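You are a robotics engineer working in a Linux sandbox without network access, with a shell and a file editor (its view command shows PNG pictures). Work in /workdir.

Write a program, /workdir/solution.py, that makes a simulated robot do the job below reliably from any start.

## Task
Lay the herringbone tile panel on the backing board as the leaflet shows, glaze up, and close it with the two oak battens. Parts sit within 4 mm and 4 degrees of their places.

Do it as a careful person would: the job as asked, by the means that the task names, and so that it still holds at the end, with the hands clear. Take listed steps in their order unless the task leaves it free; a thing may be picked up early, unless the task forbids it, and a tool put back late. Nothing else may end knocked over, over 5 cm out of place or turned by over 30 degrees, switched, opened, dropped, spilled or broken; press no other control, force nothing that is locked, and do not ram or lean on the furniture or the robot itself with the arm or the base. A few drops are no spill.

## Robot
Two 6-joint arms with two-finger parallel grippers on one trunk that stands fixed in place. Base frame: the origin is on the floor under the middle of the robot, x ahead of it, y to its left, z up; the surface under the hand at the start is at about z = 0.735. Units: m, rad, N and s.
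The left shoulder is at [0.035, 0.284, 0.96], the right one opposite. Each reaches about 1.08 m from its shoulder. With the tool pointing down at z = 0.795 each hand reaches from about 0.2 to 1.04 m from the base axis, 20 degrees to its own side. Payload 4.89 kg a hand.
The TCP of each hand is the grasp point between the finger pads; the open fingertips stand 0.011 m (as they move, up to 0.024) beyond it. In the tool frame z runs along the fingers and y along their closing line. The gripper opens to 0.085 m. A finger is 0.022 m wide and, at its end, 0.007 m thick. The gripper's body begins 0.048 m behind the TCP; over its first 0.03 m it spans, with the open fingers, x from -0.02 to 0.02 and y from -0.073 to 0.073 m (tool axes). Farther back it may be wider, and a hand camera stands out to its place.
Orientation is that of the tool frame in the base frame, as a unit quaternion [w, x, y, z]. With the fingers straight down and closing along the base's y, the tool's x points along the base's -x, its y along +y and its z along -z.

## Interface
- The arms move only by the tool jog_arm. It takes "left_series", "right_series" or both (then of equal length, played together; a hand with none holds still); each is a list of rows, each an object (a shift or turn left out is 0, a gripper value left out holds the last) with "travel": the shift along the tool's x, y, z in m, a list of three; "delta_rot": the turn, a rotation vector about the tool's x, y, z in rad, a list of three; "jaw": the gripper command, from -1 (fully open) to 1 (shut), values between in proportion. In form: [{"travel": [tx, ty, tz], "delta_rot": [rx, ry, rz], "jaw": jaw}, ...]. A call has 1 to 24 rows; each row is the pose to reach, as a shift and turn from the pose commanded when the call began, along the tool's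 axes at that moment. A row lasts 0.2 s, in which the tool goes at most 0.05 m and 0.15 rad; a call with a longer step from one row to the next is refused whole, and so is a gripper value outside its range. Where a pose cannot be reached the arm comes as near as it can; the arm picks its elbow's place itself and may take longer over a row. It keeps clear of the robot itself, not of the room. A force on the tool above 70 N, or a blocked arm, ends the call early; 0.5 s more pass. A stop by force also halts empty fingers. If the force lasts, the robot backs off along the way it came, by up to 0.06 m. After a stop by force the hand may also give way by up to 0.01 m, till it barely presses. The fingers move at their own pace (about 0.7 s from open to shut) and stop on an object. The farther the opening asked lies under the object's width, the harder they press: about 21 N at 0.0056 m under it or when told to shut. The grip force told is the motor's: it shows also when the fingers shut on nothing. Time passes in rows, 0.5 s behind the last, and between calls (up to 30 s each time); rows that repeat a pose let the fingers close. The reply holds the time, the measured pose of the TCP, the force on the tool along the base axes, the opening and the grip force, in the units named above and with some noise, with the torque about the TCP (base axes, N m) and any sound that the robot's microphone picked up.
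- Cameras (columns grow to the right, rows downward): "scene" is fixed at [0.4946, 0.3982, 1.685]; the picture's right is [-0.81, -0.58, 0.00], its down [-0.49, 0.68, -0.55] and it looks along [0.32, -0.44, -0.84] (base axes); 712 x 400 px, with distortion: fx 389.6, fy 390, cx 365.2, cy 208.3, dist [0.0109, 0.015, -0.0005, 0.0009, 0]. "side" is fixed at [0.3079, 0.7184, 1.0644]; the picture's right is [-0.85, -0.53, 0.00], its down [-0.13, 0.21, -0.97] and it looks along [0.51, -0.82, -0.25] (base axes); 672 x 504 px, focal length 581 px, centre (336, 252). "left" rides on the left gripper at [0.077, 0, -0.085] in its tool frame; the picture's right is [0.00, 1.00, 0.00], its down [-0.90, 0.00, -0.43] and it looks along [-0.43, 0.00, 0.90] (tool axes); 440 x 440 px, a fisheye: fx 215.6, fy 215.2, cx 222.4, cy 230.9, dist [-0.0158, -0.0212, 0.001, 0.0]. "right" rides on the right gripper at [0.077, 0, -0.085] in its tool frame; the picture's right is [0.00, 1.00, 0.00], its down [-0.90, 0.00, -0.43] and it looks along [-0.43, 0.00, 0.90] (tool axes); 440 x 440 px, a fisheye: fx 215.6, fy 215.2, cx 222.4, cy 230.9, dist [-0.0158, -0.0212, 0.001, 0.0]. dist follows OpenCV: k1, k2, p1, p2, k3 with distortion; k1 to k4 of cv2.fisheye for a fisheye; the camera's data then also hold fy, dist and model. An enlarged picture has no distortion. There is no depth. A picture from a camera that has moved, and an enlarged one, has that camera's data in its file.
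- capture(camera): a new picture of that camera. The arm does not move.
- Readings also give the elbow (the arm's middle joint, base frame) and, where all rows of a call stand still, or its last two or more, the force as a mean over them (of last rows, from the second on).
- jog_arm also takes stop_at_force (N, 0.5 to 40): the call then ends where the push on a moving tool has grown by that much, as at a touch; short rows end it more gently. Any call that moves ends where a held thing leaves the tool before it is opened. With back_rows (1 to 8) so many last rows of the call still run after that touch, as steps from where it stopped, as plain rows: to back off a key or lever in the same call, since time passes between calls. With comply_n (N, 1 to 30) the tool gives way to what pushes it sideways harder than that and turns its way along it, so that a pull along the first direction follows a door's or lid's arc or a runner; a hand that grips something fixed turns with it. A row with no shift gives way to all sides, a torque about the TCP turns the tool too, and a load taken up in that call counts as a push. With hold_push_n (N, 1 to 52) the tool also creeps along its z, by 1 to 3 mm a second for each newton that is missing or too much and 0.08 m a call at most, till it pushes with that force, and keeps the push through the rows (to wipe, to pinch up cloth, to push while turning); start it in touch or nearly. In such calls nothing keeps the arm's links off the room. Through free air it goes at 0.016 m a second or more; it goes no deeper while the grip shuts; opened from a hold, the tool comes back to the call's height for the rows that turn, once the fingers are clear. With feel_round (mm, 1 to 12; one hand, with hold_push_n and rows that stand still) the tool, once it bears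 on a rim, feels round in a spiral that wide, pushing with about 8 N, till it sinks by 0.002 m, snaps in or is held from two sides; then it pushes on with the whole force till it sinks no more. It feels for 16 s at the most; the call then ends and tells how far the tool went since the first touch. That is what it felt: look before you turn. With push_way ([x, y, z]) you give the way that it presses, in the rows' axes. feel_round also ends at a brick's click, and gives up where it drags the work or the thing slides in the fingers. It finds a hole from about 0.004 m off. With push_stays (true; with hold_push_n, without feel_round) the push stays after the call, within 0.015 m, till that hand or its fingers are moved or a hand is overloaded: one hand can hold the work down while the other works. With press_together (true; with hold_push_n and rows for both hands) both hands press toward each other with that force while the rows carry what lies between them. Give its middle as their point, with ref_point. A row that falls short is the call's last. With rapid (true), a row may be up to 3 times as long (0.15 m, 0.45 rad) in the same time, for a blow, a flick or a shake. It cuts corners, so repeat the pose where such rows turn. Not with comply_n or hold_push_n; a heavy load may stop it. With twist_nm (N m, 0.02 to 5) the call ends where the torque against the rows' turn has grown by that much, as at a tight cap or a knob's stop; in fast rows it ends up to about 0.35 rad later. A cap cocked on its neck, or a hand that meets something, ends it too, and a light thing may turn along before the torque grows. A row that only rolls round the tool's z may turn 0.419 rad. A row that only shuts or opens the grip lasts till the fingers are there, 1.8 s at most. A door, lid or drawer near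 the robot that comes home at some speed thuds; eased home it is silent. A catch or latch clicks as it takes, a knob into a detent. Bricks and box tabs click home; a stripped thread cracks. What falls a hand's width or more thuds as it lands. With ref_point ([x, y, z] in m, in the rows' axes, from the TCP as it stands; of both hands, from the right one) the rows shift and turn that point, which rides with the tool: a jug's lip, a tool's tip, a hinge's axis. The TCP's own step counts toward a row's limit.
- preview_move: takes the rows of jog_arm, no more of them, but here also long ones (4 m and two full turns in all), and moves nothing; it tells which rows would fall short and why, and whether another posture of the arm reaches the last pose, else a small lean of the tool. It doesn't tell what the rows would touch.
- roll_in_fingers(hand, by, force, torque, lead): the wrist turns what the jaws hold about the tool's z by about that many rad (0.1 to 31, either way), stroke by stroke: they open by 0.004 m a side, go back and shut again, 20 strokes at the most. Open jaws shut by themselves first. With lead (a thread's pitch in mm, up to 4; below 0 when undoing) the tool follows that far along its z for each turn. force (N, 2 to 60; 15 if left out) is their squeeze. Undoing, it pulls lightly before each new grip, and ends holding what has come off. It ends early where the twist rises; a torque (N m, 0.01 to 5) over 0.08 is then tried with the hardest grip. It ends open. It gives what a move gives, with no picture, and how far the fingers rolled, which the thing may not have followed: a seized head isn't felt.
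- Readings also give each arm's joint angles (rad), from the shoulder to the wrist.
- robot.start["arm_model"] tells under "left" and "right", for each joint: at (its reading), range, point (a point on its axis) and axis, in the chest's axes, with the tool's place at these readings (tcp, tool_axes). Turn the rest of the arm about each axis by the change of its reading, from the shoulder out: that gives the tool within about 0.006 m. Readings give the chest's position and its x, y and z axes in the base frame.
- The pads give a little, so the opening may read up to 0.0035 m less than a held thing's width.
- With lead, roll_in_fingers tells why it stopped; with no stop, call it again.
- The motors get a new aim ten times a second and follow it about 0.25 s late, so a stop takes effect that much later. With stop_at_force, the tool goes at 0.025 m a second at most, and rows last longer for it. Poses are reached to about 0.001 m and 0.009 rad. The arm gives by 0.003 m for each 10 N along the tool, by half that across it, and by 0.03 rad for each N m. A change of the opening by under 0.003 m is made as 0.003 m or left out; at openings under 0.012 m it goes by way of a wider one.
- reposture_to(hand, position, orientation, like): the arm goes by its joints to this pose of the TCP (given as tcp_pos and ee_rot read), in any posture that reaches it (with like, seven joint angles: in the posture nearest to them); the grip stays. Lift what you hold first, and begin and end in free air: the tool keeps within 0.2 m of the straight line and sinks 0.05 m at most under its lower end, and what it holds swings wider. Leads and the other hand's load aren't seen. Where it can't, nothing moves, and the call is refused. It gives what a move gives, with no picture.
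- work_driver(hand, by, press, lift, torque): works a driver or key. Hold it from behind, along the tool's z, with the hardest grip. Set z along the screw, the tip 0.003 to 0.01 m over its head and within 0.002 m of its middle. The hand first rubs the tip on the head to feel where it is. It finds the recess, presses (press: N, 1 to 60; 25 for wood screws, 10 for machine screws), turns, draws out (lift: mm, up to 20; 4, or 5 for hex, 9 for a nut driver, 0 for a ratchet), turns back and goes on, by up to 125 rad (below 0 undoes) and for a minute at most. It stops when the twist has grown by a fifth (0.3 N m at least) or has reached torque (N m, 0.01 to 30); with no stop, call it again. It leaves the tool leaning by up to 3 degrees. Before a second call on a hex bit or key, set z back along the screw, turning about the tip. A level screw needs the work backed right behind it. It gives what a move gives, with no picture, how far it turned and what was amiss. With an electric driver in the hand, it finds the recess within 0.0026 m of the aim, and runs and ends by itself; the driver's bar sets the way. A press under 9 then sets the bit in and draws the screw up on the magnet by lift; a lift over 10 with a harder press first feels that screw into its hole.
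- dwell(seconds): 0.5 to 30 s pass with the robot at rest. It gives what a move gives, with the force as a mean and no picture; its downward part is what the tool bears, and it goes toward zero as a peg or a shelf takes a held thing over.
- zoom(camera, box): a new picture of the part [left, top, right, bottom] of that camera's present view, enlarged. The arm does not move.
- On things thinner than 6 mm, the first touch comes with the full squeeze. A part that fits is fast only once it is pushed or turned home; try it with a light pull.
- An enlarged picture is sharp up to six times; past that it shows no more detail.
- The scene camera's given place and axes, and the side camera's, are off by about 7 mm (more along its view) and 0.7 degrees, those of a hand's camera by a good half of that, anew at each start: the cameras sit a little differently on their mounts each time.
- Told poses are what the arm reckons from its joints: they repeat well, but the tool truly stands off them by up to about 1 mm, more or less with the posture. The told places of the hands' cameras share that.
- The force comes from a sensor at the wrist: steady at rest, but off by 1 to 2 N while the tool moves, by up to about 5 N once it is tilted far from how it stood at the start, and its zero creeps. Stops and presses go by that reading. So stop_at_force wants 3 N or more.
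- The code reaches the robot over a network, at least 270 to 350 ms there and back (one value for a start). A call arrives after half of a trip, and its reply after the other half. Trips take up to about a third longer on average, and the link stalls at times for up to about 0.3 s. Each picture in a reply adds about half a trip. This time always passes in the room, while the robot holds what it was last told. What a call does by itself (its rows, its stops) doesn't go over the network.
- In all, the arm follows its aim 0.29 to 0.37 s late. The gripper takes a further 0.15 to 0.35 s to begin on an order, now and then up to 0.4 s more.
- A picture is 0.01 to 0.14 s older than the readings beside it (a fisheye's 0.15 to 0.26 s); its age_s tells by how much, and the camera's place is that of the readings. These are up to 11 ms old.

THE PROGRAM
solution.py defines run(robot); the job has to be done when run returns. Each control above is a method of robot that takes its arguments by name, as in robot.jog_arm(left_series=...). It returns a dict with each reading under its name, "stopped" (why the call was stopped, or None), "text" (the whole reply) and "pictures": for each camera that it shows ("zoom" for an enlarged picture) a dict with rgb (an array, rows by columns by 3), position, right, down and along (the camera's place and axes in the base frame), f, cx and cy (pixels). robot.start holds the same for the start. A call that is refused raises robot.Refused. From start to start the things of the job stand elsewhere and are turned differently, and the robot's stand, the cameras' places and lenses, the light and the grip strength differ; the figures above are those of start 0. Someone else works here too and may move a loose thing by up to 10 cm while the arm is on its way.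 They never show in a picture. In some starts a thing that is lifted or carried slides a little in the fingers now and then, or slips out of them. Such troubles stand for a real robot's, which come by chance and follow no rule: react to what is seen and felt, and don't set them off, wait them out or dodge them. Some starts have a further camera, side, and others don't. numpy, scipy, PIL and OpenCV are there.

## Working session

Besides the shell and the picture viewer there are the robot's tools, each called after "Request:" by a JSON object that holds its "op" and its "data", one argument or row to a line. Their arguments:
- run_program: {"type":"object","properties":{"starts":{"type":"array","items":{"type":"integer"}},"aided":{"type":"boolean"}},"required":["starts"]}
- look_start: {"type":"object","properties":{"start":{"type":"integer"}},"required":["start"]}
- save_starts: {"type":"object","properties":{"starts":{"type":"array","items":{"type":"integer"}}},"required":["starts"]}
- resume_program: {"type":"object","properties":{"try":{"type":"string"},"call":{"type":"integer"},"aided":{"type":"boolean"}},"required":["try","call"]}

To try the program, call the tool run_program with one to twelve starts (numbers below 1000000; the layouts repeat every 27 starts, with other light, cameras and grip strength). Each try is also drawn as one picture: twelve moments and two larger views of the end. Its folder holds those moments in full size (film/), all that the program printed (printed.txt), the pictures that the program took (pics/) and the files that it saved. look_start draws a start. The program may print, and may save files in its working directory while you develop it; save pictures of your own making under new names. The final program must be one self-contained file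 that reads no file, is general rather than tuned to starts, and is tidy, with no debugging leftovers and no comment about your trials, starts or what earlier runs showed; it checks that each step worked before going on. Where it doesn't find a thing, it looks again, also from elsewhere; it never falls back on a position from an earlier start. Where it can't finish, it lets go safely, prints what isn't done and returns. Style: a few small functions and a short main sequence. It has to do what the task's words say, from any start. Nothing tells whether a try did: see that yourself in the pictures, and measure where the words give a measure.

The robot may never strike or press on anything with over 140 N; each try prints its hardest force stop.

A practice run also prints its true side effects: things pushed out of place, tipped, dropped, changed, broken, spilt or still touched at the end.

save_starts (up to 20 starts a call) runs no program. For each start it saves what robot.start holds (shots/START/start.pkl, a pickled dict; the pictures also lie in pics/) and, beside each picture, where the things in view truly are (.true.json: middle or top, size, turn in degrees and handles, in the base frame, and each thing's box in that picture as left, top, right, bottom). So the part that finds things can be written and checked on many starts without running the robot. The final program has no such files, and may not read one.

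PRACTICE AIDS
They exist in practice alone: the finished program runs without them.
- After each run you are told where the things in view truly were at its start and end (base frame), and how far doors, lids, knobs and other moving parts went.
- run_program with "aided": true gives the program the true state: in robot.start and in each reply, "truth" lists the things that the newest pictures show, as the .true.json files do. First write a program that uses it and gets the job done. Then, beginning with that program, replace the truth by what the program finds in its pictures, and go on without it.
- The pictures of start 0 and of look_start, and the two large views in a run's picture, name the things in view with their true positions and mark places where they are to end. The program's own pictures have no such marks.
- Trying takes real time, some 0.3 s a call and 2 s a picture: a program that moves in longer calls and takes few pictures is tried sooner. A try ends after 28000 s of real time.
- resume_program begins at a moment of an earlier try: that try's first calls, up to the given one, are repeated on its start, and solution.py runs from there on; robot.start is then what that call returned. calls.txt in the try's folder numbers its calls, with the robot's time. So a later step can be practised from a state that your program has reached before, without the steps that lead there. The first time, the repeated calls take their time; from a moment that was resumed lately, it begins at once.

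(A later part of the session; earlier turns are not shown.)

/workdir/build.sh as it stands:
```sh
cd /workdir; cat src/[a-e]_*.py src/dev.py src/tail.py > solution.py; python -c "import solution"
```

```bash
cd /workdir && cat src/e_job.py src/dev.py src/tail.py
```

```text
# ---------------------------------------------------------------- the work

class Fitter:
    """The robot at its bench."""

    def __init__(self, robot):
        self.hands = [Hand(robot, "right"), Hand(robot, "left")]
        self.hand, self.bench = self.hands[0], None

    def use(self, hand):
        for other in self.hands:
            if other is not hand:
                other.park()
        self.hand = hand
        return hand

    def nearest_hand(self, xy):
        return min(self.hands, key=lambda hand: apart(hand.base, xy))

    # looking

    def locate_board(self, guess, laid=()):
        for shift in (0, 0), (-0.04, -0.14), (-0.02, 0.14), (0.04, -0.04), (-0.11, 0.04):
            middle = guess[:2] + shift
            hand = self.use(self.hand if self.hand.reaches(middle, lean=0.4) else self.nearest_hand(middle))
            board = find_board(hand.look_at(middle, 0.18, 0), middle, laid)
            if board is not None:
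                return board
        raise Stuck("the backing board was not found")

    def survey(self, hand, shift=0.0):
        """Pictures of the hand's side of the table, each with the point that it looks at."""
        self.use(hand)
        spots = [self.bench.board[:2] + [x + shift / 2, hand.sign * (y + shift)] for x, y, _, _ in SURVEY]
        return [(hand.look_at(spot, back, -hand.sign * yaw), spot) for spot, (_, _, back, yaw) in zip(spots, SURVEY)]

    def calibrate(self, hand, views):
        """True up a hand's camera: its colours by the board's floor, its mounting by the parts."""
        hand.grey = np.median(views[0][0].face(Part("board", self.bench.board, FLOOR - THICK), 0.04)[0], 0)
        guesses = [guess_parts(view, spot, 0.22, TABLE) for view, spot in views]
        for _ in range(2):
            sightings = [(view, part) for (view, _), parts in zip(views, guesses)
                         for part in confirm(view, parts, hand.grey, reaches=(0.005, 0.002))]
            hand.mount = find_mount(sightings, hand.mount)
            for view, _ in views:
                view.remount(hand.mount)
        self.bench.board = fit_board(views[0][0], self.bench.board, LYING, (0.009, 0.005, 0.003))[0]
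        log('calibrated', hand.side, hand.mount * 1000, self.bench.board[:3] * 1000)  #D

    def take_stock(self):
        """Find the board and the parts."""
        self.bench = bench = Bench(self.locate_board(np.array([0.85, -0.05])))
        for hand in self.hands:
            hand.lane = bench.board[0] + 0.03
            views = self.survey(hand)
            self.calibrate(hand, views)
            for view, spot in views:
                bench.notice(view, hand.grey, spot, 0.22)
        if not bench.loose:
            raise Stuck("no parts were found")
        bench.mark_ground()
        log('STOCK', bench.board[:3] * 1000, bench.missing(), len(bench.loose))  #D
        DEV['stock'] = (bench.board.copy(), [(p.colour, p.box.copy()) for p in bench.loose])  #D

    def search(self, kind, shift):
        """Look over the board and the table until a part of this kind is seen."""
        log('SEARCH', kind, shift)  #D
        for hand in sorted(self.hands, key=lambda hand: hand is not self.hand):
            for view, spot in self.survey(hand, shift):
                self.bench.notice(view, hand.grey, spot, 0.22)
            if any(part.kind == kind for part in self.bench.loose):
                return

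    def find_again(self, hand, part, yaw=None):
        """Look at a part from close by, and return it as it lies now."""
        back = (0.11 if part.colour == "oak" else 0.08) + part.base - TABLE
        view = self.use(hand).look_at(part.box[:2], back, yaw)
        for new in self.bench.notice(view, hand.grey, part.box[:2], 0.13):
            turned = abs(wrap(new.box[2] - part.box[2], part.period))
            if new.kind == part.kind and apart(new.box, part.box) < 0.01 and turned < 0.2:
                log('found', new.kind, (new.box - part.box)[:2] * 1000)  #D
                return new
        self.bench.forget(part)
        raise Mishap("the part is not where it was")

    def measure(self, hand, part, place):
        """How far each corner of a part on the board lies toward the rails from where it belongs."""
        bench = self.bench
        view = hand.look_at(part.box[:2], 0.11)
        board, board_support = fit_board(view, bench.board)
        seen, support = fit(view, part, LYING, (0.005, 0.003, 0.002))
        log('board', board[:3] * 1000, board_support, 'part moved', (seen.box - part.box)[:3] * 1000, support, colours_of(view, seen, hand.grey))  #D
        if min(both_ways(support), both_ways(board_support)) < 0.45 or part.colour not in colours_of(view, seen, hand.grey):
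            bench.forget(part)
            raise Mishap("the part or the board is not where it should be")
        bench.board, part.box, local = board, seen.box, to_local(board, seen.box)
        local[2] = place.box[2] + wrap(local[2] - place.box[2], place.period)
        log('OFF', place.kind, (local - place.box)[:3] * 1000, true_off(part, place))  #D
        return corners(local) - corners(place.box)

    # handling

    def pick(self, hand, part, hold):
        """Grip a part by its sides, with the fingertips `hold` above its underside, and lift it."""
        part = self.find_again(hand, part, self.bench.grasp(part)[0])
        yaw, room = self.bench.grasp(part)
        if room < 0.0035:
            raise Mishap("there is no room for the fingers")
        hand.hold = hold if part.flat else SHALLOW
        yaw, z = hand.aim[3] + wrap(yaw - hand.aim[3], np.pi), part.base + hand.hold
        hand.travel(hand.stance(part.box, max(TRAVEL, part.top + 0.015), yaw), part.box[4] + min(room, 0.016))
        if not hand.lower(z, z + (0.003 if part.flat else 0.006)):
            raise Mishap("the fingers met something")
        hand.grip(0)
        self.bench.forget(part)
        if abs(hand.gap - part.box[4] + 0.001) > 0.003:
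            hand.grip(hand.gap + 0.006)
            raise Mishap("the fingers did not get the part")
        hand.held = part
        hand.rise(max(TRAVEL + hand.hold - DEEP + 0.01 * (part.colour == "oak"), z + 0.02))

    def in_hand(self, hand, view):
        """The held part as a picture shows it, or None."""
        part = Part(hand.held.colour, boxes(hand.pose, hand.pose[3], *hand.held.box[3:]), hand.pose[2] - hand.hold)
        seen, support = fit(view, part, HELD, (0.01, 0.004, 0.002), outline(part)[1:])
        if part.colour == "oak":
            hole = seen.points(np.array([-HOLE_SPANS[part.box[3]] / 2, 0]))
            shifts = [to_local(np.r_[hole[:2], seen.box[2]], xy) for xy in find_holes(view, hole, 0.03, hole[2])]
            shifts = [shift for shift in shifts if abs(shift[1]) < 0.003]
            log('hole', np.array(shifts) * 1000)  #D
            support[1] = len(shifts) == 1
            seen = seen.moved(np.r_[shifts[0][0], np.zeros(5)]) if support[1] else seen
        log('held', to_local(part.box, seen.box)[:3] * 1000, 'rise %.1f pitch %.3f' % ((seen.base - part.base) * 1000, seen.tilt[0]), support)  #D
        return seen if support[1] > 0.5 else None

    def line_up(self, hand, goal):
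        """Bring the held part over a goal by sight. Returns how far it hangs below the fingertips."""
        bench, z = self.bench, hand.aim[2]
        yaw = hand.aim[3] + wrap(goal.box[2] - hand.aim[3], np.pi)
        hand.travel(hand.stance(goal.box, z, yaw if abs(yaw) < 2 else wrap(yaw, np.pi)))
        view = hand.look()
        held = self.in_hand(hand, view)
        if held is None and goal.base == TABLE:
            return hand.hold + 0.008
        if held is None:
            raise Mishap("the part has shifted in the fingers")
        if goal.base == FLOOR:
            local = to_local(bench.board, goal.box)
            bench.board, support = fit_board(view, bench.board)
            log('board', bench.board[:3] * 1000, support)  #D
            goal.box = to_world(bench.board, local)
        hang = hand.pose[2] - held.base + abs(held.tilt[0]) * held.box[3] / 2
        wanted = np.r_[goal.box[:2], held.box[2] + wrap(goal.box[2] - held.box[2], np.pi)]
        x, y, yaw = to_world(wanted, to_local(held.box, hand.pose[[0, 1, 3]]))
        hand.travel(np.array([x, y, z, yaw, 0, 0]))
        return hang

    def release(self, hand, goal):
        hand.held = None
        hand.grip(goal.box[4] + 0.005)
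        self.bench.loose.append(goal)
        hand.rise()

    def put(self, hand, goal):
        """Set the held part down. Held by its upper half, it is let go with the fingers above the panel."""
        z = hand.aim[2]
        for _ in range(3):
            down = goal.base + self.line_up(hand, goal)
            above_panel = hand.hold == SHALLOW and goal.base == FLOOR
            if hand.lower(*((PANEL + 0.001, PANEL + 0.004) if above_panel else (down - 0.004, down + 0.007))):
                return self.release(hand, goal)
            hand.rise(z)
        if goal.base == TABLE:
            self.bench.shunned.append(goal.box)
        raise Mishap("the part does not go down")

    def carry(self, hand, part, goal, hold=DEEP):
        log('CARRY', hand.side, part.kind, part.box[:3] * 1000, '->', goal.box[:3] * 1000, goal.base)  #D
        self.pick(hand, part, hold)
        self.put(hand, goal)

    def put_aside(self, hand):
        log('ASIDE', hand.side, hand.held.kind)  #D
        goal = self.bench.free_spot(hand.held, [hand], lambda spots: -apart(spots, hand.pose))
        if goal is None:
            raise Stuck("there is no room to put a part down")
        hand.rise(TRAVEL + hand.hold + 0.01)
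        self.put(hand, goal)

    def slide(self, hand, part, goal):
        """Press the shut fingers on a part and take it along to a goal."""
        lean = max(hand.least_lean(box, part.top) for box in (part.box, goal))
        twist = np.clip(wrap(goal[2] - part.box[2], part.period), -0.3, 0.3)
        start = hand.stance(part.box, part.top, lean=lean)
        if lean:
            start[:3] += 0.011 * np.r_[np.cos(lean) * turn(start[3])[:, 0], np.sin(lean)]
        hand.travel(start + [0, 0, 0.018, 0, 0, 0], 0)
        if not hand.lower(start[2] - 0.008, start[2] + 0.006) or hand.pose[2] < start[2] - 0.006:
            self.bench.forget(part)
            raise Mishap("the fingers did not find the part's top")
        hand.to_height(hand.aim[2] - 0.0025)
        wanted = goal[:2] + turn(twist) @ (hand.pose[:2] - part.box[:2])
        end = np.r_[hand.aim[:2] + wanted - hand.pose[:2], hand.aim[2], hand.aim[3] + twist, turn(twist) @ hand.aim[4:]]
        hand.move(end, step=0.005, feel=15)
        part.box = np.r_[goal[:2] + hand.pose[:2] - wanted, part.box[2] + twist, part.box[3:]]
        hand.to_height(start[2] + 0.03)

    def drag(self, hand, part):
        """Slide a part that is out of reach or hemmed in to where it can be gripped."""
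        log('DRAG', hand.side, part.kind, part.box[:3] * 1000)  #D
        part = self.find_again(hand, part)
        goal = self.bench.drag_goal(hand, part)
        if goal is not None:
            self.slide(hand, part, goal)
            self.bench.notice(hand.look_at(part.box[:2], 0.1), hand.grey, part.box[:2], 0.13)

    def slide_home(self, part, place):
        """Slide a tile into its place and a little toward the rails, which leaves room for what follows."""
        bench = self.bench
        hand = self.use(self.hand if self.hand.reaches(bench.where(place), lean=0.4) else self.nearest_hand(part.box))
        least = np.minimum(0.008 * (CORNER - corners(place.box)) - 0.001, 0.0003)
        for attempt in range(7):
            off = self.measure(hand, part, place)
            if (off > least - 0.0002 * attempt).all() and off.max() < 0.0032:
                bench.forget(part)
                return bench.laid.append(place)
            self.slide(hand, part, bench.where(place, -0.003 if abs(off).max() > 0.025 else 0.002))
        raise Mishap("the tile does not slide home")

    def peg_on(self, hand, part, place):
        """Lower a batten onto its pegs and press it home."""
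        bench = self.bench
        log('PEG', hand.side, part.kind, part.box[:3] * 1000)  #D
        self.pick(hand, part, SHALLOW)
        z = hand.aim[2]
        for outward in 0.0006, 0.0012, 0.0, 0.0018:
            goal = Part("oak", bench.where(place, -outward))
            self.line_up(hand, goal)
            if hand.lower(PANEL + 0.001, PANEL + 0.004, 10):
                break
            hand.rise(z)
        else:
            raise Mishap("the batten does not go onto its pegs")
        self.release(hand, goal)
        for end in -1, 1:
            spot = to_world(goal.box, [end * 0.38 * HOLE_SPANS[place.box[3]], 0])
            hand.travel(hand.stance(spot, TRAVEL + 0.005, hand.aim[3]), 0)
            seated = hand.lower(PANEL - 0.008, PANEL + 0.002, 15)
            log('PRESSED', seated, '%.1f' % ((hand.pose[2] - PANEL) * 1000))  #D
        self.measure(hand, goal, place)
        bench.forget(goal)
        bench.laid.append(place)

    # deciding

    def next_move(self, part, place):
        """The step that brings a part nearer to its place, with its cost, or None."""
        bench, home = self.bench, self.bench.where(place)
        if part.base == FLOOR and part.colour != "oak" and apart(part.box, home) < 0.12:
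            if abs(wrap(part.box[2] - home[2], part.period)) < 0.15 and bench.slides_home(part.box, place, part, 0.003):
                return -1, lambda: self.slide_home(part, place)
        cost = 0.1 * part.box[0] - 5 * (part.base > TABLE)
        pickers = [hand for hand in self.hands if hand.reaches(part.box) and bench.grasp(part)[1] > 0.005]
        if not pickers:
            hand = self.nearest_hand(part.box)
            return None if bench.drag_goal(hand, part) is None else (cost + 1.5, lambda: self.drag(hand, part))
        for hand in pickers if part.flat else []:
            if part.colour == "oak" and hand.reaches(home, TRAVEL + 0.017):
                return cost, lambda: self.peg_on(hand, part, place)
            if part.colour != "oak" and (goal := bench.landing(hand, part, place)):
                hold = SHALLOW if place is TILE_PLACES[-1] else DEEP
                return cost + apart(goal.box, home), lambda: self.carry(hand, part, goal, hold)
        spot = bench.free_spot(part, self.hands if part.flat else pickers[:1], lambda spots: -apart(spots, part.box))
        return spot and (cost + 1, lambda: self.carry(pickers[0], part, spot))

    def make_room(self, wanted):
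        """Move the part that lies nearest to a hemmed-in one out of its way."""
        bench = self.bench
        log('ROOM', wanted.kind, wanted.box[:3] * 1000)  #D
        before = boxes(0.95 * wanted.box[:2] + 0.05 * self.nearest_hand(wanted.box).base)
        others = [part for part in bench.loose if part is not wanted]
        for part in sorted(others, key=lambda part: clearance(before, part.box)):
            hand = self.nearest_hand(part.box)
            if hand.reaches(part.box) and bench.grasp(part)[1] > 0.005:
                spot = bench.free_spot(part, [hand], lambda spots: np.minimum(apart(spots, wanted.box), 0.4))
                if spot and apart(spot.box, part.box) > 0.05:
                    return self.carry(hand, part, spot)
            elif bench.drag_goal(hand, part) is not None:
                return self.drag(hand, part)
        raise Stuck("no way was found to fetch a part")

    def recover(self):
        """After a mishap, put down what is held and look again at the board and at where it happened."""
        hand, bench, spot = self.hand, self.bench, self.hand.pose[:2]
        if hand.held:
            self.put_aside(hand)
        hand.rise(TRAVEL + 0.02)
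        if clearance(boxes(spot), bench.board) < 0.1:
            bench.board = self.locate_board(bench.board, bench.laid)
        for yaw in 0, 1.2, -1.2:
            view = self.use(hand).look_at(spot, 0.15, hand.bearing(spot) + yaw)
            bench.notice(view, hand.grey, spot, 0.16)
            if not bench.missing():
                break

    def lay(self, place):
        """Work on one place until its part sits in it."""
        bench, shifts, upset = self.bench, [0, 0.08, -0.12], False
        log('PLACE', PLACES.index(place), place.kind); snapshot(self, place)  #D
        for _ in range(30):
            try:
                if upset:
                    self.recover()
                upset, parts = False, [part for part in bench.loose if part.kind == place.kind]
                moves = [move for part in parts if (move := self.next_move(part, place))]
                if moves:
                    min(moves, key=lambda move: move[0])[1]()
                elif parts:
                    self.make_room(min(parts, key=lambda part: part.box[0]))
                elif shifts:
                    self.search(place.kind, shifts.pop(0))
                else:
                    raise Stuck("a part was not found")
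            except Mishap as mishap:
                log('MISHAP', mishap)  #D
                upset = True
            if place in bench.laid:
                return
        raise Stuck("a part could not be brought to its place")

    def let_go(self):
        """Set down whatever is still held and take both hands clear."""
        hand = self.hand
        if hand.held:
            hand.held = None
            hand.lower(TABLE + DEEP, PANEL + THICK)
            hand.grip(hand.gap + 0.005)
        hand.park()


def run(robot):
    fitter = Fitter(robot)
    try:
        fitter.take_stock()
        for place in PLACES[len(fitter.bench.laid):]:
            fitter.lay(place)
    except (Stuck, Mishap, robot.Refused) as reason:
        left = [place for place in PLACES if not fitter.bench or place not in fitter.bench.laid]
        print(f"Not done, as {reason}. Still to lay:", ", ".join("%s %d cm" % place.kind for place in left))
    fitter.let_go()


import pickle, time, traceback
np.set_printoptions(precision=1, suppress=True, linewidth=250)
PICS, DEV = [], dict(clock=0, truth=None, n=0, lines=[])
def log(*a):
    DEV['lines'].append(' '.join(str(x) for x in ('%6.1f c%d' % (DEV['clock'], DEV['n']), *a)))
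def trace(h, goal, gap, feel, r):
    DEV['clock'] = r['clock']
    extra = [k + ':' + str(v)[:80] for k, v in r.items() if not k.startswith(('left', 'right', 'chest', 'text', 'truth', 'pictures', 'stopped', 'clock'))]
    log('   mv', h.side[0], h.pose[:3] * 1000, 'err', (h.pose - goal) * 1000, 'yaw %.2f lean %.2f' % (goal[3], np.hypot(*goal[4:])), 'gap', gap and round(gap, 4), h.gap, 'f', h.robot.last[h.side + '_wrist_force'], 'q3 %.2f' % r[h.side + '_joint angles'][3], ('touch' if 'as much as was asked' in r['stopped'] else 'STOP ' + r['stopped']) if r['stopped'] else '', *extra)
def record(h, picture):
    p = dict(picture); p['rgb'] = cv2.imencode('.png', p['rgb'][..., ::-1])[1]
    PICS.append(dict(side=h.side, pic=p, tcp=h.tcp, tool=h.tool, gap=h.gap, mount=h.mount, grey=h.grey, clock=DEV['clock'], truth=DEV['truth'], call=DEV['n']))
    log('   pic', len(PICS) - 1)
class Spy:
    def __init__(s, robot): s._r = robot; s.start = robot.start; s.Refused = robot.Refused; DEV['truth0'] = robot.start.get('truth')
    def __getattr__(s, name):
        def call(**k):
            r = getattr(s._r, name)(**k); DEV['n'] += 1; s.last = r
            if 'truth' in r: DEV['truth'] = r['truth']
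            return r
        return call
def dump():
    open('log.txt', 'w').write('\n'.join(DEV['lines']) + '\n')
    pickle.dump(dict(pics=PICS, truth0=DEV.get('truth0'), stock=DEV.get('stock'), snaps=DEV.get('snaps')), open('data.pkl', 'wb'))
def true_off(part, place):
    T = [t for t in DEV['truth'] or [] if np.hypot(*(np.array(t['centre'][:2]) - part.box[:2])) < .015]
    return 'truth-seen %s tilt %s' % ((np.array(T[0]['centre'][:2]) - part.box[:2]) * 1000, T[0]['tilt']) if T else ''
def snapshot(f, place):
    b = f.bench
    DEV.setdefault('snaps', {})[PLACES.index(place)] = dict(call=DEV['n'], board=b.board.tolist(), leaflet=b.leaflet.tolist(), ground=b.ground.points.tolist(), laid=[PLACES.index(p) for p in b.laid],
        loose=[(p.colour, p.box.tolist(), float(p.base)) for p in b.loose], hand=f.hands.index(f.hand), hands=[(h.mount.tolist(), h.grey.tolist(), float(h.lane)) for h in f.hands])
def restore(f, s):
    f.bench = b = Bench(np.array(s['board'])); b.leaflet = np.array(s['leaflet']); b.ground = Delaunay(s['ground']); b.laid = [PLACES[i] for i in s['laid']]
    b.loose = [Part(c, np.array(x), z) for c, x, z in s['loose']]; f.hand = f.hands[s['hand']]
    for h, (m, g, l) in zip(f.hands, s['hands']): h.mount, h.grey, h.lane = np.array(m), np.array(g), l
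real_run = run
def run(robot):
    try: real_run(Spy(robot))
    except Exception: log(traceback.format_exc()); print(traceback.format_exc())
    print(Counter(l.split('MISHAP')[1] for l in DEV['lines'] if 'MISHAP' in l))
    dump()
```

```bash
cd /workdir && ls runs | tail -20 && cat off.py resume.py && grep -v "  mv\|  pic" runs/014_start103/log.txt | cut -c1-190 | sed -n 1,140p
```

```text
008_start2
008_start3
009_start0
010_start0
010_start1
010_start2
010_start3
010_start4
010_start5
010_start6
010_start7
010_start8
011_start0
011_start1
012_start0
013_start0
014_start100
014_start101
014_start102
014_start103
import pickle, sys, glob, time, numpy as np, cv2
from mont import mont
src=''.join(open(f).read() for f in sorted(glob.glob('/workdir/src/[a-e]_*.py'))+['/workdir/src/dev.py'])
import types; S=types.ModuleType('S'); sys.modules['S']=S; exec(compile(src,'S','exec'),S.__dict__)
globals().update({k:v for k,v in S.__dict__.items() if not k.startswith('__')})
def load(run):
    return pickle.load(open(f'/workdir/runs/{run}/data.pkl','rb'))
def view(p,mount=None,wide=0):
    q=dict(p['pic']); q['rgb']=cv2.imdecode(q['rgb'],1)[...,::-1]
    return View(q,p['tcp'],p['tool'],p['gap']+wide,p['mount'] if mount is None else mount)
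def raw(p): return cv2.imdecode(p['pic']['rgb'],1)
def tparts(T):
    return [Part(t['name'].split()[1],np.r_[t['centre'][:2],np.radians(t['yaw']),round(t['size'][0]/.04)*.04-.0008,.0392],round(t['centre'][2]-.009,3)) for t in T if 'tile' in t['name']]
def draw(v,mid,half,z,res,bxs=(),labels=None,gain=1.):
    steps=np.arange(-round(half/res),round(half/res)+1)*res
    xy=np.stack(np.meshgrid(mid[0]-steps,mid[1]-steps,indexing='ij'),-1); rgb,ok=v.sample(np.dstack([xy,np.full(xy.shape[:2],z)]))
    im=np.clip(rgb*gain*(0.6+0.4*ok[...,None])+~ok[...,None]*[40,0,0],0,255).astype(np.uint8)[...,::-1].copy()
    for i,b in enumerate(bxs):
        P=((xy[0,0]-corners(b))/res)[:,::-1]
        cv2.polylines(im,[np.int32(P*16)],True,(255,0,0),1,cv2.LINE_AA,4)
        if labels: cv2.putText(im,str(labels[i]),tuple(np.int32(P.mean(0)-[8,-4]).tolist()),0,.45,(0,0,255))
    return im
def lines(run): return open(f'/workdir/runs/{run}/log.txt').read().split('\n')
def pics_before(run,word):
    L=lines(run); n=None; out=[]
    for l in L:
        if '   pic' in l: n=int(l.split()[-1])
        if word in l: out.append((n,l))
    return out
# python resume.py RUN PLACE : builds solution.py that starts at that place; prints the call number
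import sys,pickle,os
os.system('sh build.sh'); s=pickle.load(open(f'runs/{sys.argv[1]}/data.pkl','rb'))['snaps'][int(sys.argv[2])]
open('solution.py','a').write(f'\nFitter.take_stock = lambda f: restore(f, {s!r})\n'); print('call',s['call'])
   5.2 c3 find_board [852.8 -91.9  -0.1] [0.7 0.9 0.9 0.8] 0.22577687879074873
  37.9 c23 mount n 38
  37.9 c23 mount n 49
  37.9 c23 calibrated right [-0.7  0.  -3.7 -1.6  6.9  2.9] [849.4 -95.3   2.2]
  98.2 c45 mount n 43
  98.2 c45 mount n 46
  98.2 c45 calibrated left [ 0.9 -1.5 -3.7 -3.5  4.4  1.9] [848.9 -93.9  -0.3]
  98.2 c45 STOCK [848.9 -93.9  -0.3] Counter() 19
  98.2 c45 PLACE 0 ('cream', 4)
  98.2 c45 CARRY right ('cream', 4) [ 911.4 -312.4  183.1] -> [857.    7.1  -0.3] 0.749
 128.0 c48 found ('cream', 4) [ 0.  -0.5]
 141.8 c54 held [-1.2  0.  -1.1] rise -0.3 pitch 0.047 [1. 1. 1.]
 141.8 c54 board [850.6 -94.8   0.2] [0.  0.5 0.6 0.1]
 152.6 c60 board [850.2 -94.8  -0.7] [0.3 0.9 0.7 0.4] part moved [ 0.8 -0.1 -3.4] [1. 1. 1. 1.] ['cream']
 152.6 c60 OFF ('cream', 4) [-70.9 -19.1  -2.5] truth-seen [-0.3 -0.1] tilt 0
 165.7 c67 board [851.8 -94.7   2.2] [0.9 0.8 0.2 0. ] part moved [ 0.7 -0.4  4.4] [1. 1. 1. 1.] ['cream']
 165.7 c67 OFF ('cream', 4) [-4.2 -3.2  1.5] truth-seen [-1.3  0.7] tilt 0
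 176.4 c74 board [851.5 -94.7   0.6] [0.9 0.9 0.  0. ] part moved [-1.8 -1.5 -6.7] [1. 1. 1. 1.] ['cream']
 176.4 c74 OFF ('cream', 4) [-0.6 -0.3 -5.1] truth-seen [-0.8  0.9] tilt 0
 176.4 c74 PLACE 1 ('green', 12)
 176.4 c74 CARRY right ('green', 12) [ 705.3 -484.7 2172.4] -> [ 895.5  -73.7 1571.4] 0.749
 181.9 c77 found ('green', 12) [ 0.2 -0.2]
 196.2 c83 held [-0.1  1.2  2.9] rise -0.6 pitch 0.020 [0.7 1.  0.9]
 196.2 c83 board [851.  -95.2  -0.9] [0.3 0.8 0.5 0. ]
 209.9 c89 board [850.2 -95.1  -0.5] [0.7 0.7 0.8 0.7] part moved [-1.   0.6 -0.8] [1. 1. 1. 1.] ['green']
 209.9 c89 OFF ('green', 12) [-36.2 -18.6  -1.2] truth-seen [-1.   0.7] tilt 0
 221.3 c96 board [851.1 -94.9   3.6] [0.9 0.8 0.6 0.5] part moved [ -2.1   4.7 116.6] [0.8 1.  0.  0.9] ['green']
 221.3 c96 OFF ('green', 12) [ -6.8   0.4 112.4] truth-seen [-0.1 -5.8] tilt 0
 232.0 c103 board [851.3 -95.2   3.8] [0.9 0.9 0.5 0.5] part moved [-0.1 -2.   0.8] [1. 1. 0. 1.] ['green']
 232.0 c103 OFF ('green', 12) [0.6 0.4 0.6] truth-seen [-0.8 -4.5] tilt 0
 232.0 c103 PLACE 2 ('green', 12)
 232.0 c103 CARRY right ('green', 12) [ 830.4 -486.1 1588.3] -> [ 873.   -24.1 1574.6] 0.749
 236.6 c105 found ('green', 12) [-0.1 -0.7]
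 251.1 c111 held [ 0.6  1.6 -3.4] rise 0.0 pitch 0.016 [0.8 1.  0.8]
 251.1 c111 board [851.3 -95.7  -2. ] [0.2 0.9 0.3 0. ]
 264.3 c117 board [850.3 -95.3  -0.9] [0.8 0.9 0.8 0.7] part moved [-0.   0.7  1. ] [1. 1. 1. 1.] ['green']
 264.3 c117 OFF ('green', 12) [-17.   -8.8  -0.1] truth-seen [-1.4  0.1] tilt 0
 275.6 c124 board [850.8 -95.1   0.3] [0.8 0.9 0.6 0.5] part moved [ 0.1 -0.6  6.1] [1.  1.  1.  0.5] ['green']
 275.6 c124 OFF ('green', 12) [ 1.2 -0.1  4.8] truth-seen [-1.   0.2] tilt 0
 275.6 c124 PLACE 3 ('green', 8)
 275.6 c124 CARRY left ('green', 8) [840.2 258.1  31.8] -> [ 836.8   -0.1 1571.1] 0.749
 283.6 c127 found ('green', 8) [-0.8  0.2]
 297.9 c133 held [-0.5  1.2  0.3] rise -1.0 pitch 0.028 [0.9 1.  1. ]
 297.9 c133 board [849.  -95.1  -1.3] [0.5 0.  0.6 0. ]
 311.2 c139 board [849.3 -93.9   2.2] [0.6 0.8 0.9 0.5] part moved [1.  1.7 4.3] [1. 1. 1. 1.] ['green']
 311.2 c139 OFF ('green', 8) [-12.9  -4.5   0.7] truth-seen [ 0.9 -0.6] tilt 0
 322.5 c146 board [849.2 -94.3   0.3] [0.6 0.9 0.9 0.5] part moved [-0.5 -0.2 -0.5] [1.  1.  1.  0.9] ['green']
 322.5 c146 OFF ('green', 8) [0.6 0.6 1.4] truth-seen [ 1.2 -0.3] tilt 0
 322.5 c146 PLACE 4 ('green', 4)
 322.5 c146 CARRY left ('green', 4) [930.  285.7 179.8] -> [804.2  11.7   0.3] 0.749
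 325.6 c148 found ('green', 4) [ 0.3 -0. ]
 340.2 c154 held [-0.1  0.9  1.8] rise -3.1 pitch 0.003 [1. 1. 1.]
 340.2 c154 board [848.9 -93.5  -0.6] [0.  0.3 0.8 0.2]
 352.0 c160 board [849.3 -93.8   1.7] [0.6 0.8 1.  0.2] part moved [-0.7 -0.5 -8.8] [1. 1. 1. 1.] ['green']
 352.0 c160 OFF ('green', 4) [ -5.9 -14.1 -11. ] 
 364.0 c167 board [849.1 -93.6   1.3] [0.6 0.9 1.  0.2] part moved [ -0.2   0.4 -26.7] [1. 1. 1. 1.] ['green']
 364.0 c167 OFF ('green', 4) [  1.2   0.2 -26.4] 
 364.0 c167 PLACE 5 ('cream', 4)
 364.0 c167 CARRY right ('cream', 4) [ 930.  -504.3 1282.7] -> [765.9  14.3   1.3] 0.749
 371.7 c170 found ('cream', 4) [-0.2 -0.5]
 387.0 c176 held [ 0.1 -0.5 -0.5] rise -1.1 pitch 0.042 [1. 1. 1.]
 387.0 c176 board [851.3 -95.1   0.5] [0.  0.2 0.9 0. ]
 398.0 c182 board [850.7 -95.1   1.6] [0.2 0.9 0.9 0.8] part moved [ 1.2 -1.7 -5.1] [1. 1. 1. 1.] ['cream']
 398.0 c182 OFF ('cream', 4) [ -1.1 -13.6  -6.2] truth-seen [-1.5  0.8] tilt 0
 409.1 c189 board [850.6 -95.    1.6] [0.5 0.9 0.8 0.2] part moved [ -0.3  -0.1 -11.7] [1. 1. 1. 1.] ['cream']
 409.1 c189 OFF ('cream', 4) [  2.3   0.2 -11.6] truth-seen [-0.7  1. ] tilt 0
 409.1 c189 PLACE 6 ('cream', 8)
 409.1 c189 CARRY right ('cream', 8) [ 827.1 -312.7   -4.1] -> [785.5 -29.1   1.6] 0.749
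 412.4 c191 found ('cream', 8) [-0.3  0.2]
 424.4 c195 MISHAP the fingers did not get the part
 428.3 c198 find_board [850.4 -95.    6.4] [0.6 0.8 0.9 0.7] 0.19062592868677306
 431.7 c200 CARRY left ('cream', 8) [ 838.4  183.7 2984.7] -> [784.9 -29.4   6.4] 0.749
 440.2 c203 found ('cream', 8) [0.2 0.1]
 455.4 c209 held [0.  0.4 3.5] rise -0.7 pitch 0.017 [1. 1. 1.]
 455.4 c209 board [849.1 -93.8   1.7] [0.  0.3 1.  0.5]
 466.1 c215 board [848.8 -93.5   1.7] [0.5 0.8 0.9 0.1] part moved [ 0.5 -0.4  0.5] [1. 1. 1. 1.] ['cream']
 466.1 c215 OFF ('cream', 8) [ -4.2 -14.8   0.5] truth-seen [ 1.6 -0.7] tilt 0
 477.4 c222 board [849.2 -93.3   1.3] [0.3 0.7 1.  0.1] part moved [ 0.1 -0.2  4.4] [1. 1. 1. 1.] ['cream']
 477.4 c222 OFF ('cream', 8) [1.5 0.3 4.9] truth-seen [ 0.4 -0.9] tilt 0
 477.4 c222 PLACE 7 ('cream', 12)
 477.4 c222 CARRY right ('cream', 12) [689.  187.6  -0.7] -> [804.2 -67.3   1.3] 0.749
 487.7 c226 MISHAP the part is not where it was
 491.0 c228 CARRY right ('cream', 12) [ 689.9 -341.1  441.4] -> [804.2 -67.3   1.3] 0.749
 497.5 c231 found ('cream', 12) [0.2 0. ]
 512.3 c237 held [ 0.7 -0.5  5.8] rise -0.5 pitch 0.018 [0.8 1.  0.8]
 512.3 c237 board [851.  -94.5   3.2] [0.  0.3 0.9 0. ]
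 522.9 c243 board [850.6 -95.6   1.1] [0.6 0.8 1.  0.8] part moved [ 0.1 -0.3 -5.6] [1. 1. 1. 1.] ['cream']
 522.9 c243 OFF ('cream', 12) [ -4.5 -13.4  -3.5] truth-seen [-1.  1.] tilt 0
 534.0 c250 board [850.5 -94.9   2. ] [0.3 0.8 1.  0.9] part moved [ -0.8  -1.1 -37.8] [1. 1. 1. 1.] ['cream']
 534.0 c250 OFF ('cream', 12) [  1.3  -1.1 -38.8] truth-seen [-0.7  0.1] tilt 0
 545.2 c257 board [850.7 -95.2   1.3] [0.5 0.9 1.  0.9] part moved [ -0.3  -2.  -36.2] [1. 1. 1. 1.] ['cream']
 545.2 c257 OFF ('cream', 12) [  1.3  -1.  -35.6] truth-seen [-1.   1.2] tilt 0
 555.8 c264 board [850.9 -95.2   2.4] [0.4 0.8 1.  0.9] part moved [ -0.1  -0.8 -16.4] [1. 1. 1. 1.] ['cream']
 555.8 c264 OFF ('cream', 12) [  1.7   0.  -17.4] truth-seen [-1.5  1.3] tilt 0
 565.7 c271 board [850.7 -95.    1.6] [0.5 0.9 1.  0.9] part moved [ -0.4  -0.7 -14.4] [1. 1. 1. 1.] ['cream']
 565.7 c271 OFF ('cream', 12) [  1.8   0.1 -13.6] truth-seen [-0.5  1. ] tilt 0
 565.7 c271 PLACE 8 ('cream', 12)
 565.7 c271 CARRY right ('cream', 12) [690.5 186.4   0.3] -> [ 845.8 -109.     1.6] 0.749
 568.6 c273 found ('cream', 12) [0.7 0.1]
 584.8 c280 held [-0.5 -0.4 -2.3] rise 0.1 pitch 0.018 [0.8 1.  0.8]
 584.8 c280 board [850.7 -95.6   2.3] [0.  0.1 0.9 0.7]
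 596.8 c286 board [850.4 -95.    1.5] [0.5 0.3 1.  0.9] part moved [ 0.2 -0.3 -0.8] [1. 1. 1. 1.] ['cream']
 596.8 c286 OFF ('cream', 12) [ -4.5 -14.9  -0. ] truth-seen [-0.9  1. ] tilt 0
 608.7 c293 board [850.5 -94.7   1.1] [0.7 0.6 0.9 0.8] part moved [ -0.7  -1.6 -21.4] [1. 1. 1. 1.] ['cream']
 608.7 c293 OFF ('cream', 12) [  1.2  -0.8 -21. ] truth-seen [-0.7  0.5] tilt 0
 619.4 c300 board [850.8 -95.    1.3] [0.3 0.5 0.9 0.8] part moved [  0.   -1.2 -20. ] [1. 1. 1. 1.] ['cream']
 619.4 c300 OFF ('cream', 12) [  1.2  -0.5 -20.3] truth-seen [-0.9  0.5] tilt 0
 629.9 c307 board [850.3 -94.9   0.3] [0.7 0.6 0.9 0.8] part moved [ -1.1  -1.5 -18.2] [1. 1. 1. 1.] ['cream']
 629.9 c307 OFF ('cream', 12) [  1.3  -0.3 -17.3] truth-seen [-0.6  1.2] tilt 0
 641.0 c314 board [850.7 -94.4   1. ] [0.7 0.6 0.9 0.8] part moved [ -0.4  -0.7 -15.6] [1. 1. 1. 1.] ['cream']
 641.0 c314 OFF ('cream', 12) [  1.1  -0.4 -16.2] truth-seen [-0.8  0.8] tilt 0
 651.4 c321 board [850.7 -94.9   0.3] [0.6 0.5 0.9 0.8] part moved [ -0.7  -1.5 -14.7] [1. 1. 1. 1.] ['cream']
 651.4 c321 OFF ('cream', 12) [  1.2  -0.1 -14.1] truth-seen [-0.9  1. ] tilt 0
 662.5 c328 board [850.5 -94.7   1. ] [0.4 0.6 0.9 0.8] part moved [ -1.1  -0.9 -13. ] [1. 1. 1. 1.] ['cream']
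 662.5 c328 OFF ('cream', 12) [  1.4  -0.1 -13.6] truth-seen [-0.9  0.8] tilt 0
 662.5 c328 PLACE 9 ('cream', 12)
 662.5 c328 CARRY right ('cream', 12) [ 704.1  123.  3094.6] -> [ 885.6 -148.6    1. ] 0.749
 665.4 c330 found ('cream', 12) [-0.1 -0.5]
 679.6 c336 held [-0.3 -0.2 -0.6] rise -0.5 pitch 0.015 [0.8 1.  0.8]
 679.6 c336 board [851.1 -95.7   0.7] [0.  0.  0.6 0.8]
 690.7 c342 board [850.4 -95.8   1.4] [0.7 0.1 0.9 0.9] part moved [-0.8 -0.  -3.3] [1. 1. 1. 1.] ['cream']
 690.7 c342 OFF ('cream', 12) [ -5.1 -14.   -4.1] truth-seen [-0.4  0.8] tilt 0
 701.8 c349 board [850.5 -95.6   1.9] [0.7 0.1 0.9 0.9] part moved [-1.6 -3.1 -7.8] [1. 1. 1. 1.] ['cream']
 701.8 c349 OFF ('cream', 12) [ 0.8 -2.8 -8.3] truth-seen [-0.4  0.3] tilt 0
 712.2 c356 board [850.7 -95.5   2.1] [0.7 0.5 0.9 0.9] part moved [-0.9 -3.5 -9.4] [1. 1. 1. 1.] ['cream']
 712.2 c356 OFF ('cream', 12) [ 0.7 -2.8 -9.6] truth-seen [-0.5  0.2] tilt 0
 722.7 c363 board [850.7 -95.5   1.4] [0.7 0.8 0.9 0.9] part moved [-2.6 -3.9 -9.8] [1. 1. 1. 1.] ['cream']
 722.7 c363 OFF ('cream', 12) [ 0.2 -3.  -9.1] truth-seen [-0.   0.4] tilt 0
 734.4 c370 board [850.7 -95.3   1.9] [0.7 0.1 0.9 0.9] part moved [-1.7 -2.7 -8.8] [1. 1. 1. 1.] ['cream']
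 734.4 c370 OFF ('cream', 12) [ 0.8 -2.4 -9.4] truth-seen [-0.6  0.6] tilt 0
 745.2 c377 board [850.6 -95.6   2.2] [0.7 0.2 0.9 0.9] part moved [ -1.1  -2.5 -11.2] [1. 1. 1. 1.] ['cream']
 745.2 c377 OFF ('cream', 12) [  0.9  -2.3 -11.5] truth-seen [-0.6  0.8] tilt 0
 756.1 c384 board [850.7 -95.7   2.1] [0.7 0.2 0.9 0.9] part moved [ -0.7  -1.9 -11.4] [1. 1. 1. 1.] ['cream']
 756.1 c384 OFF ('cream', 12) [  0.8  -2.1 -11.4] truth-seen [-0.7  0.7] tilt 0
 765.2 c389 MISHAP the tile does not slide home
 768.3 c392 find_board [850.4 -94.7  -0.3] [0.6 0.9 0.9 0.8] 0.14058897429042394
 773.9 c396 board [850.7 -95.6   1.9] [0.7 0.2 0.9 0.9] part moved [-0.1 -0.1  0.2] [1. 1. 1. 1.] ['cream']
 773.9 c396 OFF ('cream', 12) [ 0.9 -1.7 -9.6] truth-seen [-0.6  0.3] tilt 0
 784.5 c403 board [850.8 -95.7   1.7] [0.7 0.1 0.9 0.9] part moved [-0.7 -2.1 -8.5] [1. 1. 1. 1.] ['cream']
 784.5 c403 OFF ('cream', 12) [ 0.8 -1.7 -8.4] truth-seen [-0.6  0.3] tilt 0
```

```bash
cd /workdir && grep  "OFF\|MISHAP\|PLACE\|find_board" runs/014_start103/log.txt | cut -c1-120 | sed -n 68,200p
```

```text
 930.3 c497 MISHAP the tile does not slide home
 933.3 c500 find_board [850.5 -94.6   0.7] [0.6 0.9 0.9 0.8] 0.14131834068987356
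 939.1 c504 OFF ('cream', 12) [ 0.6 -1.  -9.3] truth-seen [-0.8  1.4] tilt 0
 950.4 c511 OFF ('cream', 12) [ 0.7 -0.9 -8.2] truth-seen [-0.7  1.1] tilt 0
 961.6 c518 OFF ('cream', 12) [ 0.8 -0.8 -9. ] truth-seen [-0.9  1. ] tilt 0
 972.8 c525 OFF ('cream', 12) [ 0.9 -0.8 -8.2] truth-seen [-0.8  0.9] tilt 0
 983.3 c532 OFF ('cream', 12) [ 1.1 -0.6 -8.1] truth-seen [-0.7  0.7] tilt 0
 994.6 c539 OFF ('cream', 12) [ 0.7 -0.8 -7.8] truth-seen [-0.8  0.9] tilt 0
1005.1 c546 OFF ('cream', 12) [ 0.9 -0.6 -8. ] truth-seen [-0.7  1. ] tilt 0
1014.4 c551 MISHAP the tile does not slide home
1017.4 c554 find_board [850.6 -94.4   1.7] [0.6 0.9 0.9 0.8] 0.14080935938088637
1023.2 c558 OFF ('cream', 12) [ 0.9 -0.7 -9.4] truth-seen [-0.9  0.9] tilt 0
1033.8 c565 OFF ('cream', 12) [ 0.7 -0.7 -8.6] truth-seen [-0.8  0.9] tilt 0
1044.5 c572 OFF ('cream', 12) [ 1.  -0.5 -7.5] truth-seen [-1.  1.] tilt 0
1055.0 c579 OFF ('cream', 12) [ 1.1 -0.3 -8.8] truth-seen [-1.   0.7] tilt 0
1065.5 c586 OFF ('cream', 12) [ 0.7 -0.5 -7.8] truth-seen [-0.8  0.6] tilt 0
1077.5 c593 OFF ('cream', 12) [ 0.8 -0.6 -8.1] truth-seen [-1.   0.8] tilt 0
1088.8 c600 OFF ('cream', 12) [ 0.8 -0.5 -7.5] truth-seen [-0.9  0.5] tilt 0
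1098.3 c605 MISHAP the tile does not slide home
1101.3 c608 find_board [850.5 -94.3   0.6] [0.5 0.8 0.9 0.8] 0.14067490129726717
1107.0 c612 OFF ('cream', 12) [ 0.8 -0.6 -8.4] truth-seen [-1.1  0.4] tilt 0
1117.7 c619 OFF ('cream', 12) [ 0.9 -0.5 -7.3] truth-seen [-1.3  0.5] tilt 0
1128.4 c626 OFF ('cream', 12) [ 1.  -0.3 -7.9] truth-seen [-0.9  0.8] tilt 0
1139.5 c633 OFF ('cream', 12) [ 0.8 -0.5 -7.4] truth-seen [-0.9  0.7] tilt 0
1150.2 c640 OFF ('cream', 12) [ 0.8 -0.5 -6.1] truth-seen [-1.   0.6] tilt 0
1161.1 c647 OFF ('cream', 12) [ 0.9 -0.3 -6.5] truth-seen [-1.1  0.5] tilt 0
1172.2 c654 OFF ('cream', 12) [ 1.  -0.3 -6.5] truth-seen [-1.2  0.4] tilt 0
1172.2 c654 PLACE 10 ('cream', 8)
1200.2 c668 OFF ('cream', 8) [ -3.3 -13.9   1.6] truth-seen [-1.   0.4] tilt 0
1211.4 c675 OFF ('cream', 8) [ 0.8  0.1 -1.3] truth-seen [-1.1  0.4] tilt 0
1222.8 c682 OFF ('cream', 8) [ 0.8  0.2 -1.3] truth-seen [-1.2  0. ] tilt 0
1222.8 c682 PLACE 11 ('cream', 4)
1306.9 c721 OFF ('cream', 4) [-13.   -1.1   3.4] truth-seen [-1.5  0.6] tilt 0
1318.6 c728 OFF ('cream', 4) [ 0.7  1.7 11. ] truth-seen [-1.2  0.9] tilt 0
1318.6 c728 PLACE 12 ('green', 4)
1367.4 c752 OFF ('green', 4) [-12.5  -7.2  -6.9] truth-seen [-1.6  0.6] tilt 0
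1378.0 c759 OFF ('green', 4) [ 2.   1.7 13.8] truth-seen [-1.1 -0.1] tilt 0
1378.0 c759 PLACE 13 ('green', 8)
1407.2 c773 OFF ('green', 8) [-14.1  -5.6  -7.6] truth-seen [-1.2  0.2] tilt 0
1418.2 c780 OFF ('green', 8) [  1.5   1.2 -15.8] truth-seen [-0.6  0.3] tilt 0
1418.2 c780 PLACE 14 ('green', 12)
1485.5 c809 OFF ('green', 12) [-11.8  -2.9   3.3] truth-seen [-1.5  0.4] tilt 0
1497.1 c816 OFF ('green', 12) [1.  0.8 5.2] truth-seen [-1.3  0.6] tilt 0
1497.1 c816 PLACE 15 ('green', 12)
1532.1 c831 OFF ('green', 12) [-13.9  -5.8  -4.7] truth-seen [ 1.4 -1. ] tilt 0
1543.9 c838 OFF ('green', 12) [ -2.1  -1.1 -72.2] truth-seen [ 0.5 -0.7] tilt 0
1555.6 c845 OFF ('green', 12) [ -1.9  -1.1 -67.7] truth-seen [ 1.1 -0.6] tilt 0
1566.9 c852 OFF ('green', 12) [ -0.5  -0.5 -43.4] truth-seen [ 0.9 -1.3] tilt 0
1577.3 c859 OFF ('green', 12) [ -0.5  -0.3 -45. ] truth-seen [ 0.9 -1.5] tilt 0
1588.6 c866 OFF ('green', 12) [ -0.3  -0.4 -42.5] truth-seen [ 0.5 -1.5] tilt 0
1599.8 c873 OFF ('green', 12) [ -0.1  -0.2 -39. ] truth-seen [ 0.3 -0.4] tilt 0
1608.8 c878 MISHAP the tile does not slide home
1612.2 c881 find_board [895.9  11.8 596.6] [0.1 0.1 0.1 0.1] 0.1099957986778454
1615.7 c883 find_board [ 769.  -419.1  697.4] [0.1 0.1 0.1 0.1] 0.09421432577073574
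1619.5 c885 find_board [996.2 -39.4  -1.8] [0.  0.  0.5 0.3] 0.10082242073876793
1622.9 c887 find_board [898.    9.5 602.6] [0.1 0.1 0.1 0.1] 0.1113157405129323
1626.2 c889 find_board [897.2  14.9 618.7] [0.  0.1 0.2 0.1] 0.1144299246150472
```

```bash
cd /workdir && awk '$1>=690 && $1<=725' runs/014_start103/log.txt | cut -c1-220; ls runs/014_start103 runs/014_start103/film
```

```text
 690.7 c341    mv r [ 886.4 -149.5  863.2] err [ 0.2  0.2  0.2  1.3  0.6 -4. ] yaw 0.32 lean 0.00 gap 0.085 0.0853 f [-0.1, 0.5, -0.2] q3 0.63 
 690.7 c342    pic 72
 690.7 c342 board [850.4 -95.8   1.4] [0.7 0.1 0.9 0.9] part moved [-0.8 -0.  -3.3] [1. 1. 1. 1.] ['cream']
 690.7 c342 OFF ('cream', 12) [ -5.1 -14.   -4.1] truth-seen [-0.4  0.8] tilt 0
 693.3 c343    mv r [ 885.  -149.9  784.5] err [-0.3 -0.1 -0.5  1.   1.7  2.3] yaw 0.32 lean 0.00 gap 0 0.0 f [0.4, 0.2, -0.1] q3 0.73 
 696.3 c344    mv r [ 884.8 -150.   767.2] err [-0.3 -0.1  8.2  0.4  0.7  0.9] yaw 0.32 lean 0.00 gap None 0.0 f [0.3, 0.2, 1.2] q3 0.74 touch
 697.5 c345    mv r [ 884.9 -150.   767.1] err [ 0.1 -0.   2.4  0.  -1.7 -2.3] yaw 0.32 lean 0.00 gap None 0.0 f [-1.3, -0.3, 5.3] q3 0.74 
 699.2 c346    mv r [ 892.6 -135.5  767.2] err [ 0.7 -1.5  2.5 -4.1 -3.9 -0.6] yaw 0.32 lean 0.00 gap None 0.0 f [-2.2, -3.0, 5.7] q3 0.66 
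 700.4 c347    mv r [ 892.1 -133.9  796.5] err [ 0.3  0.1 -0.5 -4.1  0.  -0. ] yaw 0.32 lean 0.00 gap None 0.0 f [0.3, 0.3, -0.3] q3 0.63 
 701.8 c348    mv r [ 894.  -134.6  862.6] err [ 1.   0.6 -0.4 -0.1  1.  -5.9] yaw 0.33 lean 0.00 gap 0.085 0.0853 f [-0.1, 0.4, 0.3] q3 0.54 
 701.8 c349    pic 73
 701.8 c349 board [850.5 -95.6   1.9] [0.7 0.1 0.9 0.9] part moved [-1.6 -3.1 -7.8] [1. 1. 1. 1.] ['cream']
 701.8 c349 OFF ('cream', 12) [ 0.8 -2.8 -8.3] truth-seen [-0.4  0.3] tilt 0
 703.8 c350    mv r [ 891.6 -138.7  785.1] err [ 0.1 -0.5  0.1  0.6 -1.6 -2.3] yaw 0.33 lean 0.00 gap 0 0.0 f [0.1, 0.6, -0.1] q3 0.67 
 706.7 c351    mv r [ 891.3 -138.9  767.2] err [-0.3 -0.4  8.2  0.3 -0.7 -0.9] yaw 0.33 lean 0.00 gap None 0.0 f [-0.1, 0.0, 0.5] q3 0.68 touch
 707.8 c352    mv r [ 891.3 -138.9  767.1] err [0.  0.  2.4 0.  0.  0. ] yaw 0.33 lean 0.00 gap None 0.0 f [-1.2, 0.0, 5.4] q3 0.68 
 709.0 c353    mv r [ 892.2 -135.3  766.9] err [-0.2 -1.2  2.2  1.9 -4.3  1.3] yaw 0.34 lean 0.00 gap None 0.0 f [-1.3, -2.8, 5.9] q3 0.66 
 710.2 c354    mv r [ 892.  -133.9  796. ] err [-0.4  0.3 -1.   1.9 -0.7  3.9] yaw 0.34 lean 0.00 gap None 0.0 f [0.1, 0.4, -0.4] q3 0.63 
 712.2 c355    mv r [ 892.6 -134.6  862.9] err [ 0.2  0.1 -0.1 -2.9  1.3  4.3] yaw 0.33 lean 0.00 gap 0.085 0.0853 f [-0.4, 0.1, -0.4] q3 0.53 
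 712.2 c356    pic 74
 712.2 c356 board [850.7 -95.5   2.1] [0.7 0.5 0.9 0.9] part moved [-0.9 -3.5 -9.4] [1. 1. 1. 1.] ['cream']
 712.2 c356 OFF ('cream', 12) [ 0.7 -2.8 -9.6] truth-seen [-0.5  0.2] tilt 0
 714.8 c357    mv r [ 891.  -137.7  784.5] err [-0.5  0.5 -0.5  0.5 -2.6  3.6] yaw 0.33 lean 0.00 gap 0 0.0 f [0.0, -0.1, 0.1] q3 0.66 
 717.8 c358    mv r [ 891.4 -138.   767. ] err [ 0.2 -0.1  8.   0.2 -0.7 -0.5] yaw 0.33 lean 0.00 gap None 0.0 f [0.2, 0.5, 1.2] q3 0.67 touch
 719.0 c359    mv r [ 891.3 -138.   766.9] err [-0.1  0.   2.4  0.   0.   0. ] yaw 0.33 lean 0.00 gap None 0.0 f [-1.4, -0.2, 5.4] q3 0.67 
 720.1 c360    mv r [ 893.4 -134.4  767. ] err [ 0.8 -1.2  2.5  0.6 -1.6 -2.3] yaw 0.34 lean 0.00 gap None 0.0 f [-2.2, -2.8, 6.1] q3 0.65 
 721.4 c361    mv r [ 892.5 -133.2  796.4] err [-0.2  0.  -0.6  0.6  0.   0. ] yaw 0.34 lean 0.00 gap None 0.0 f [0.0, 0.6, 0.2] q3 0.62 
 722.7 c362    mv r [ 893.8 -134.7  862.6] err [ 0.2 -0.1 -0.4 -0.2  1.6  2.3] yaw 0.33 lean 0.00 gap 0.085 0.0853 f [-0.1, 0.7, -0.2] q3 0.52 
 722.7 c363    pic 75
 722.7 c363 board [850.7 -95.5   1.4] [0.7 0.8 0.9 0.9] part moved [-2.6 -3.9 -9.8] [1. 1. 1. 1.] ['cream']
 722.7 c363 OFF ('cream', 12) [ 0.2 -3.  -9.1] truth-seen [-0.   0.4] tilt 0
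runs/014_start103:
calls.txt
data.pkl
film
film.png
log.txt
pics
printed.txt
solution.py

runs/014_start103/film:
00_0s.png
01_36s.png
02_136s.png
03_193s.png
04_271s.png
05_379s.png
06_591s.png
07_813s.png
08_1001s.png
09_1169s.png
10_1445s.png
11_1632s.png
```

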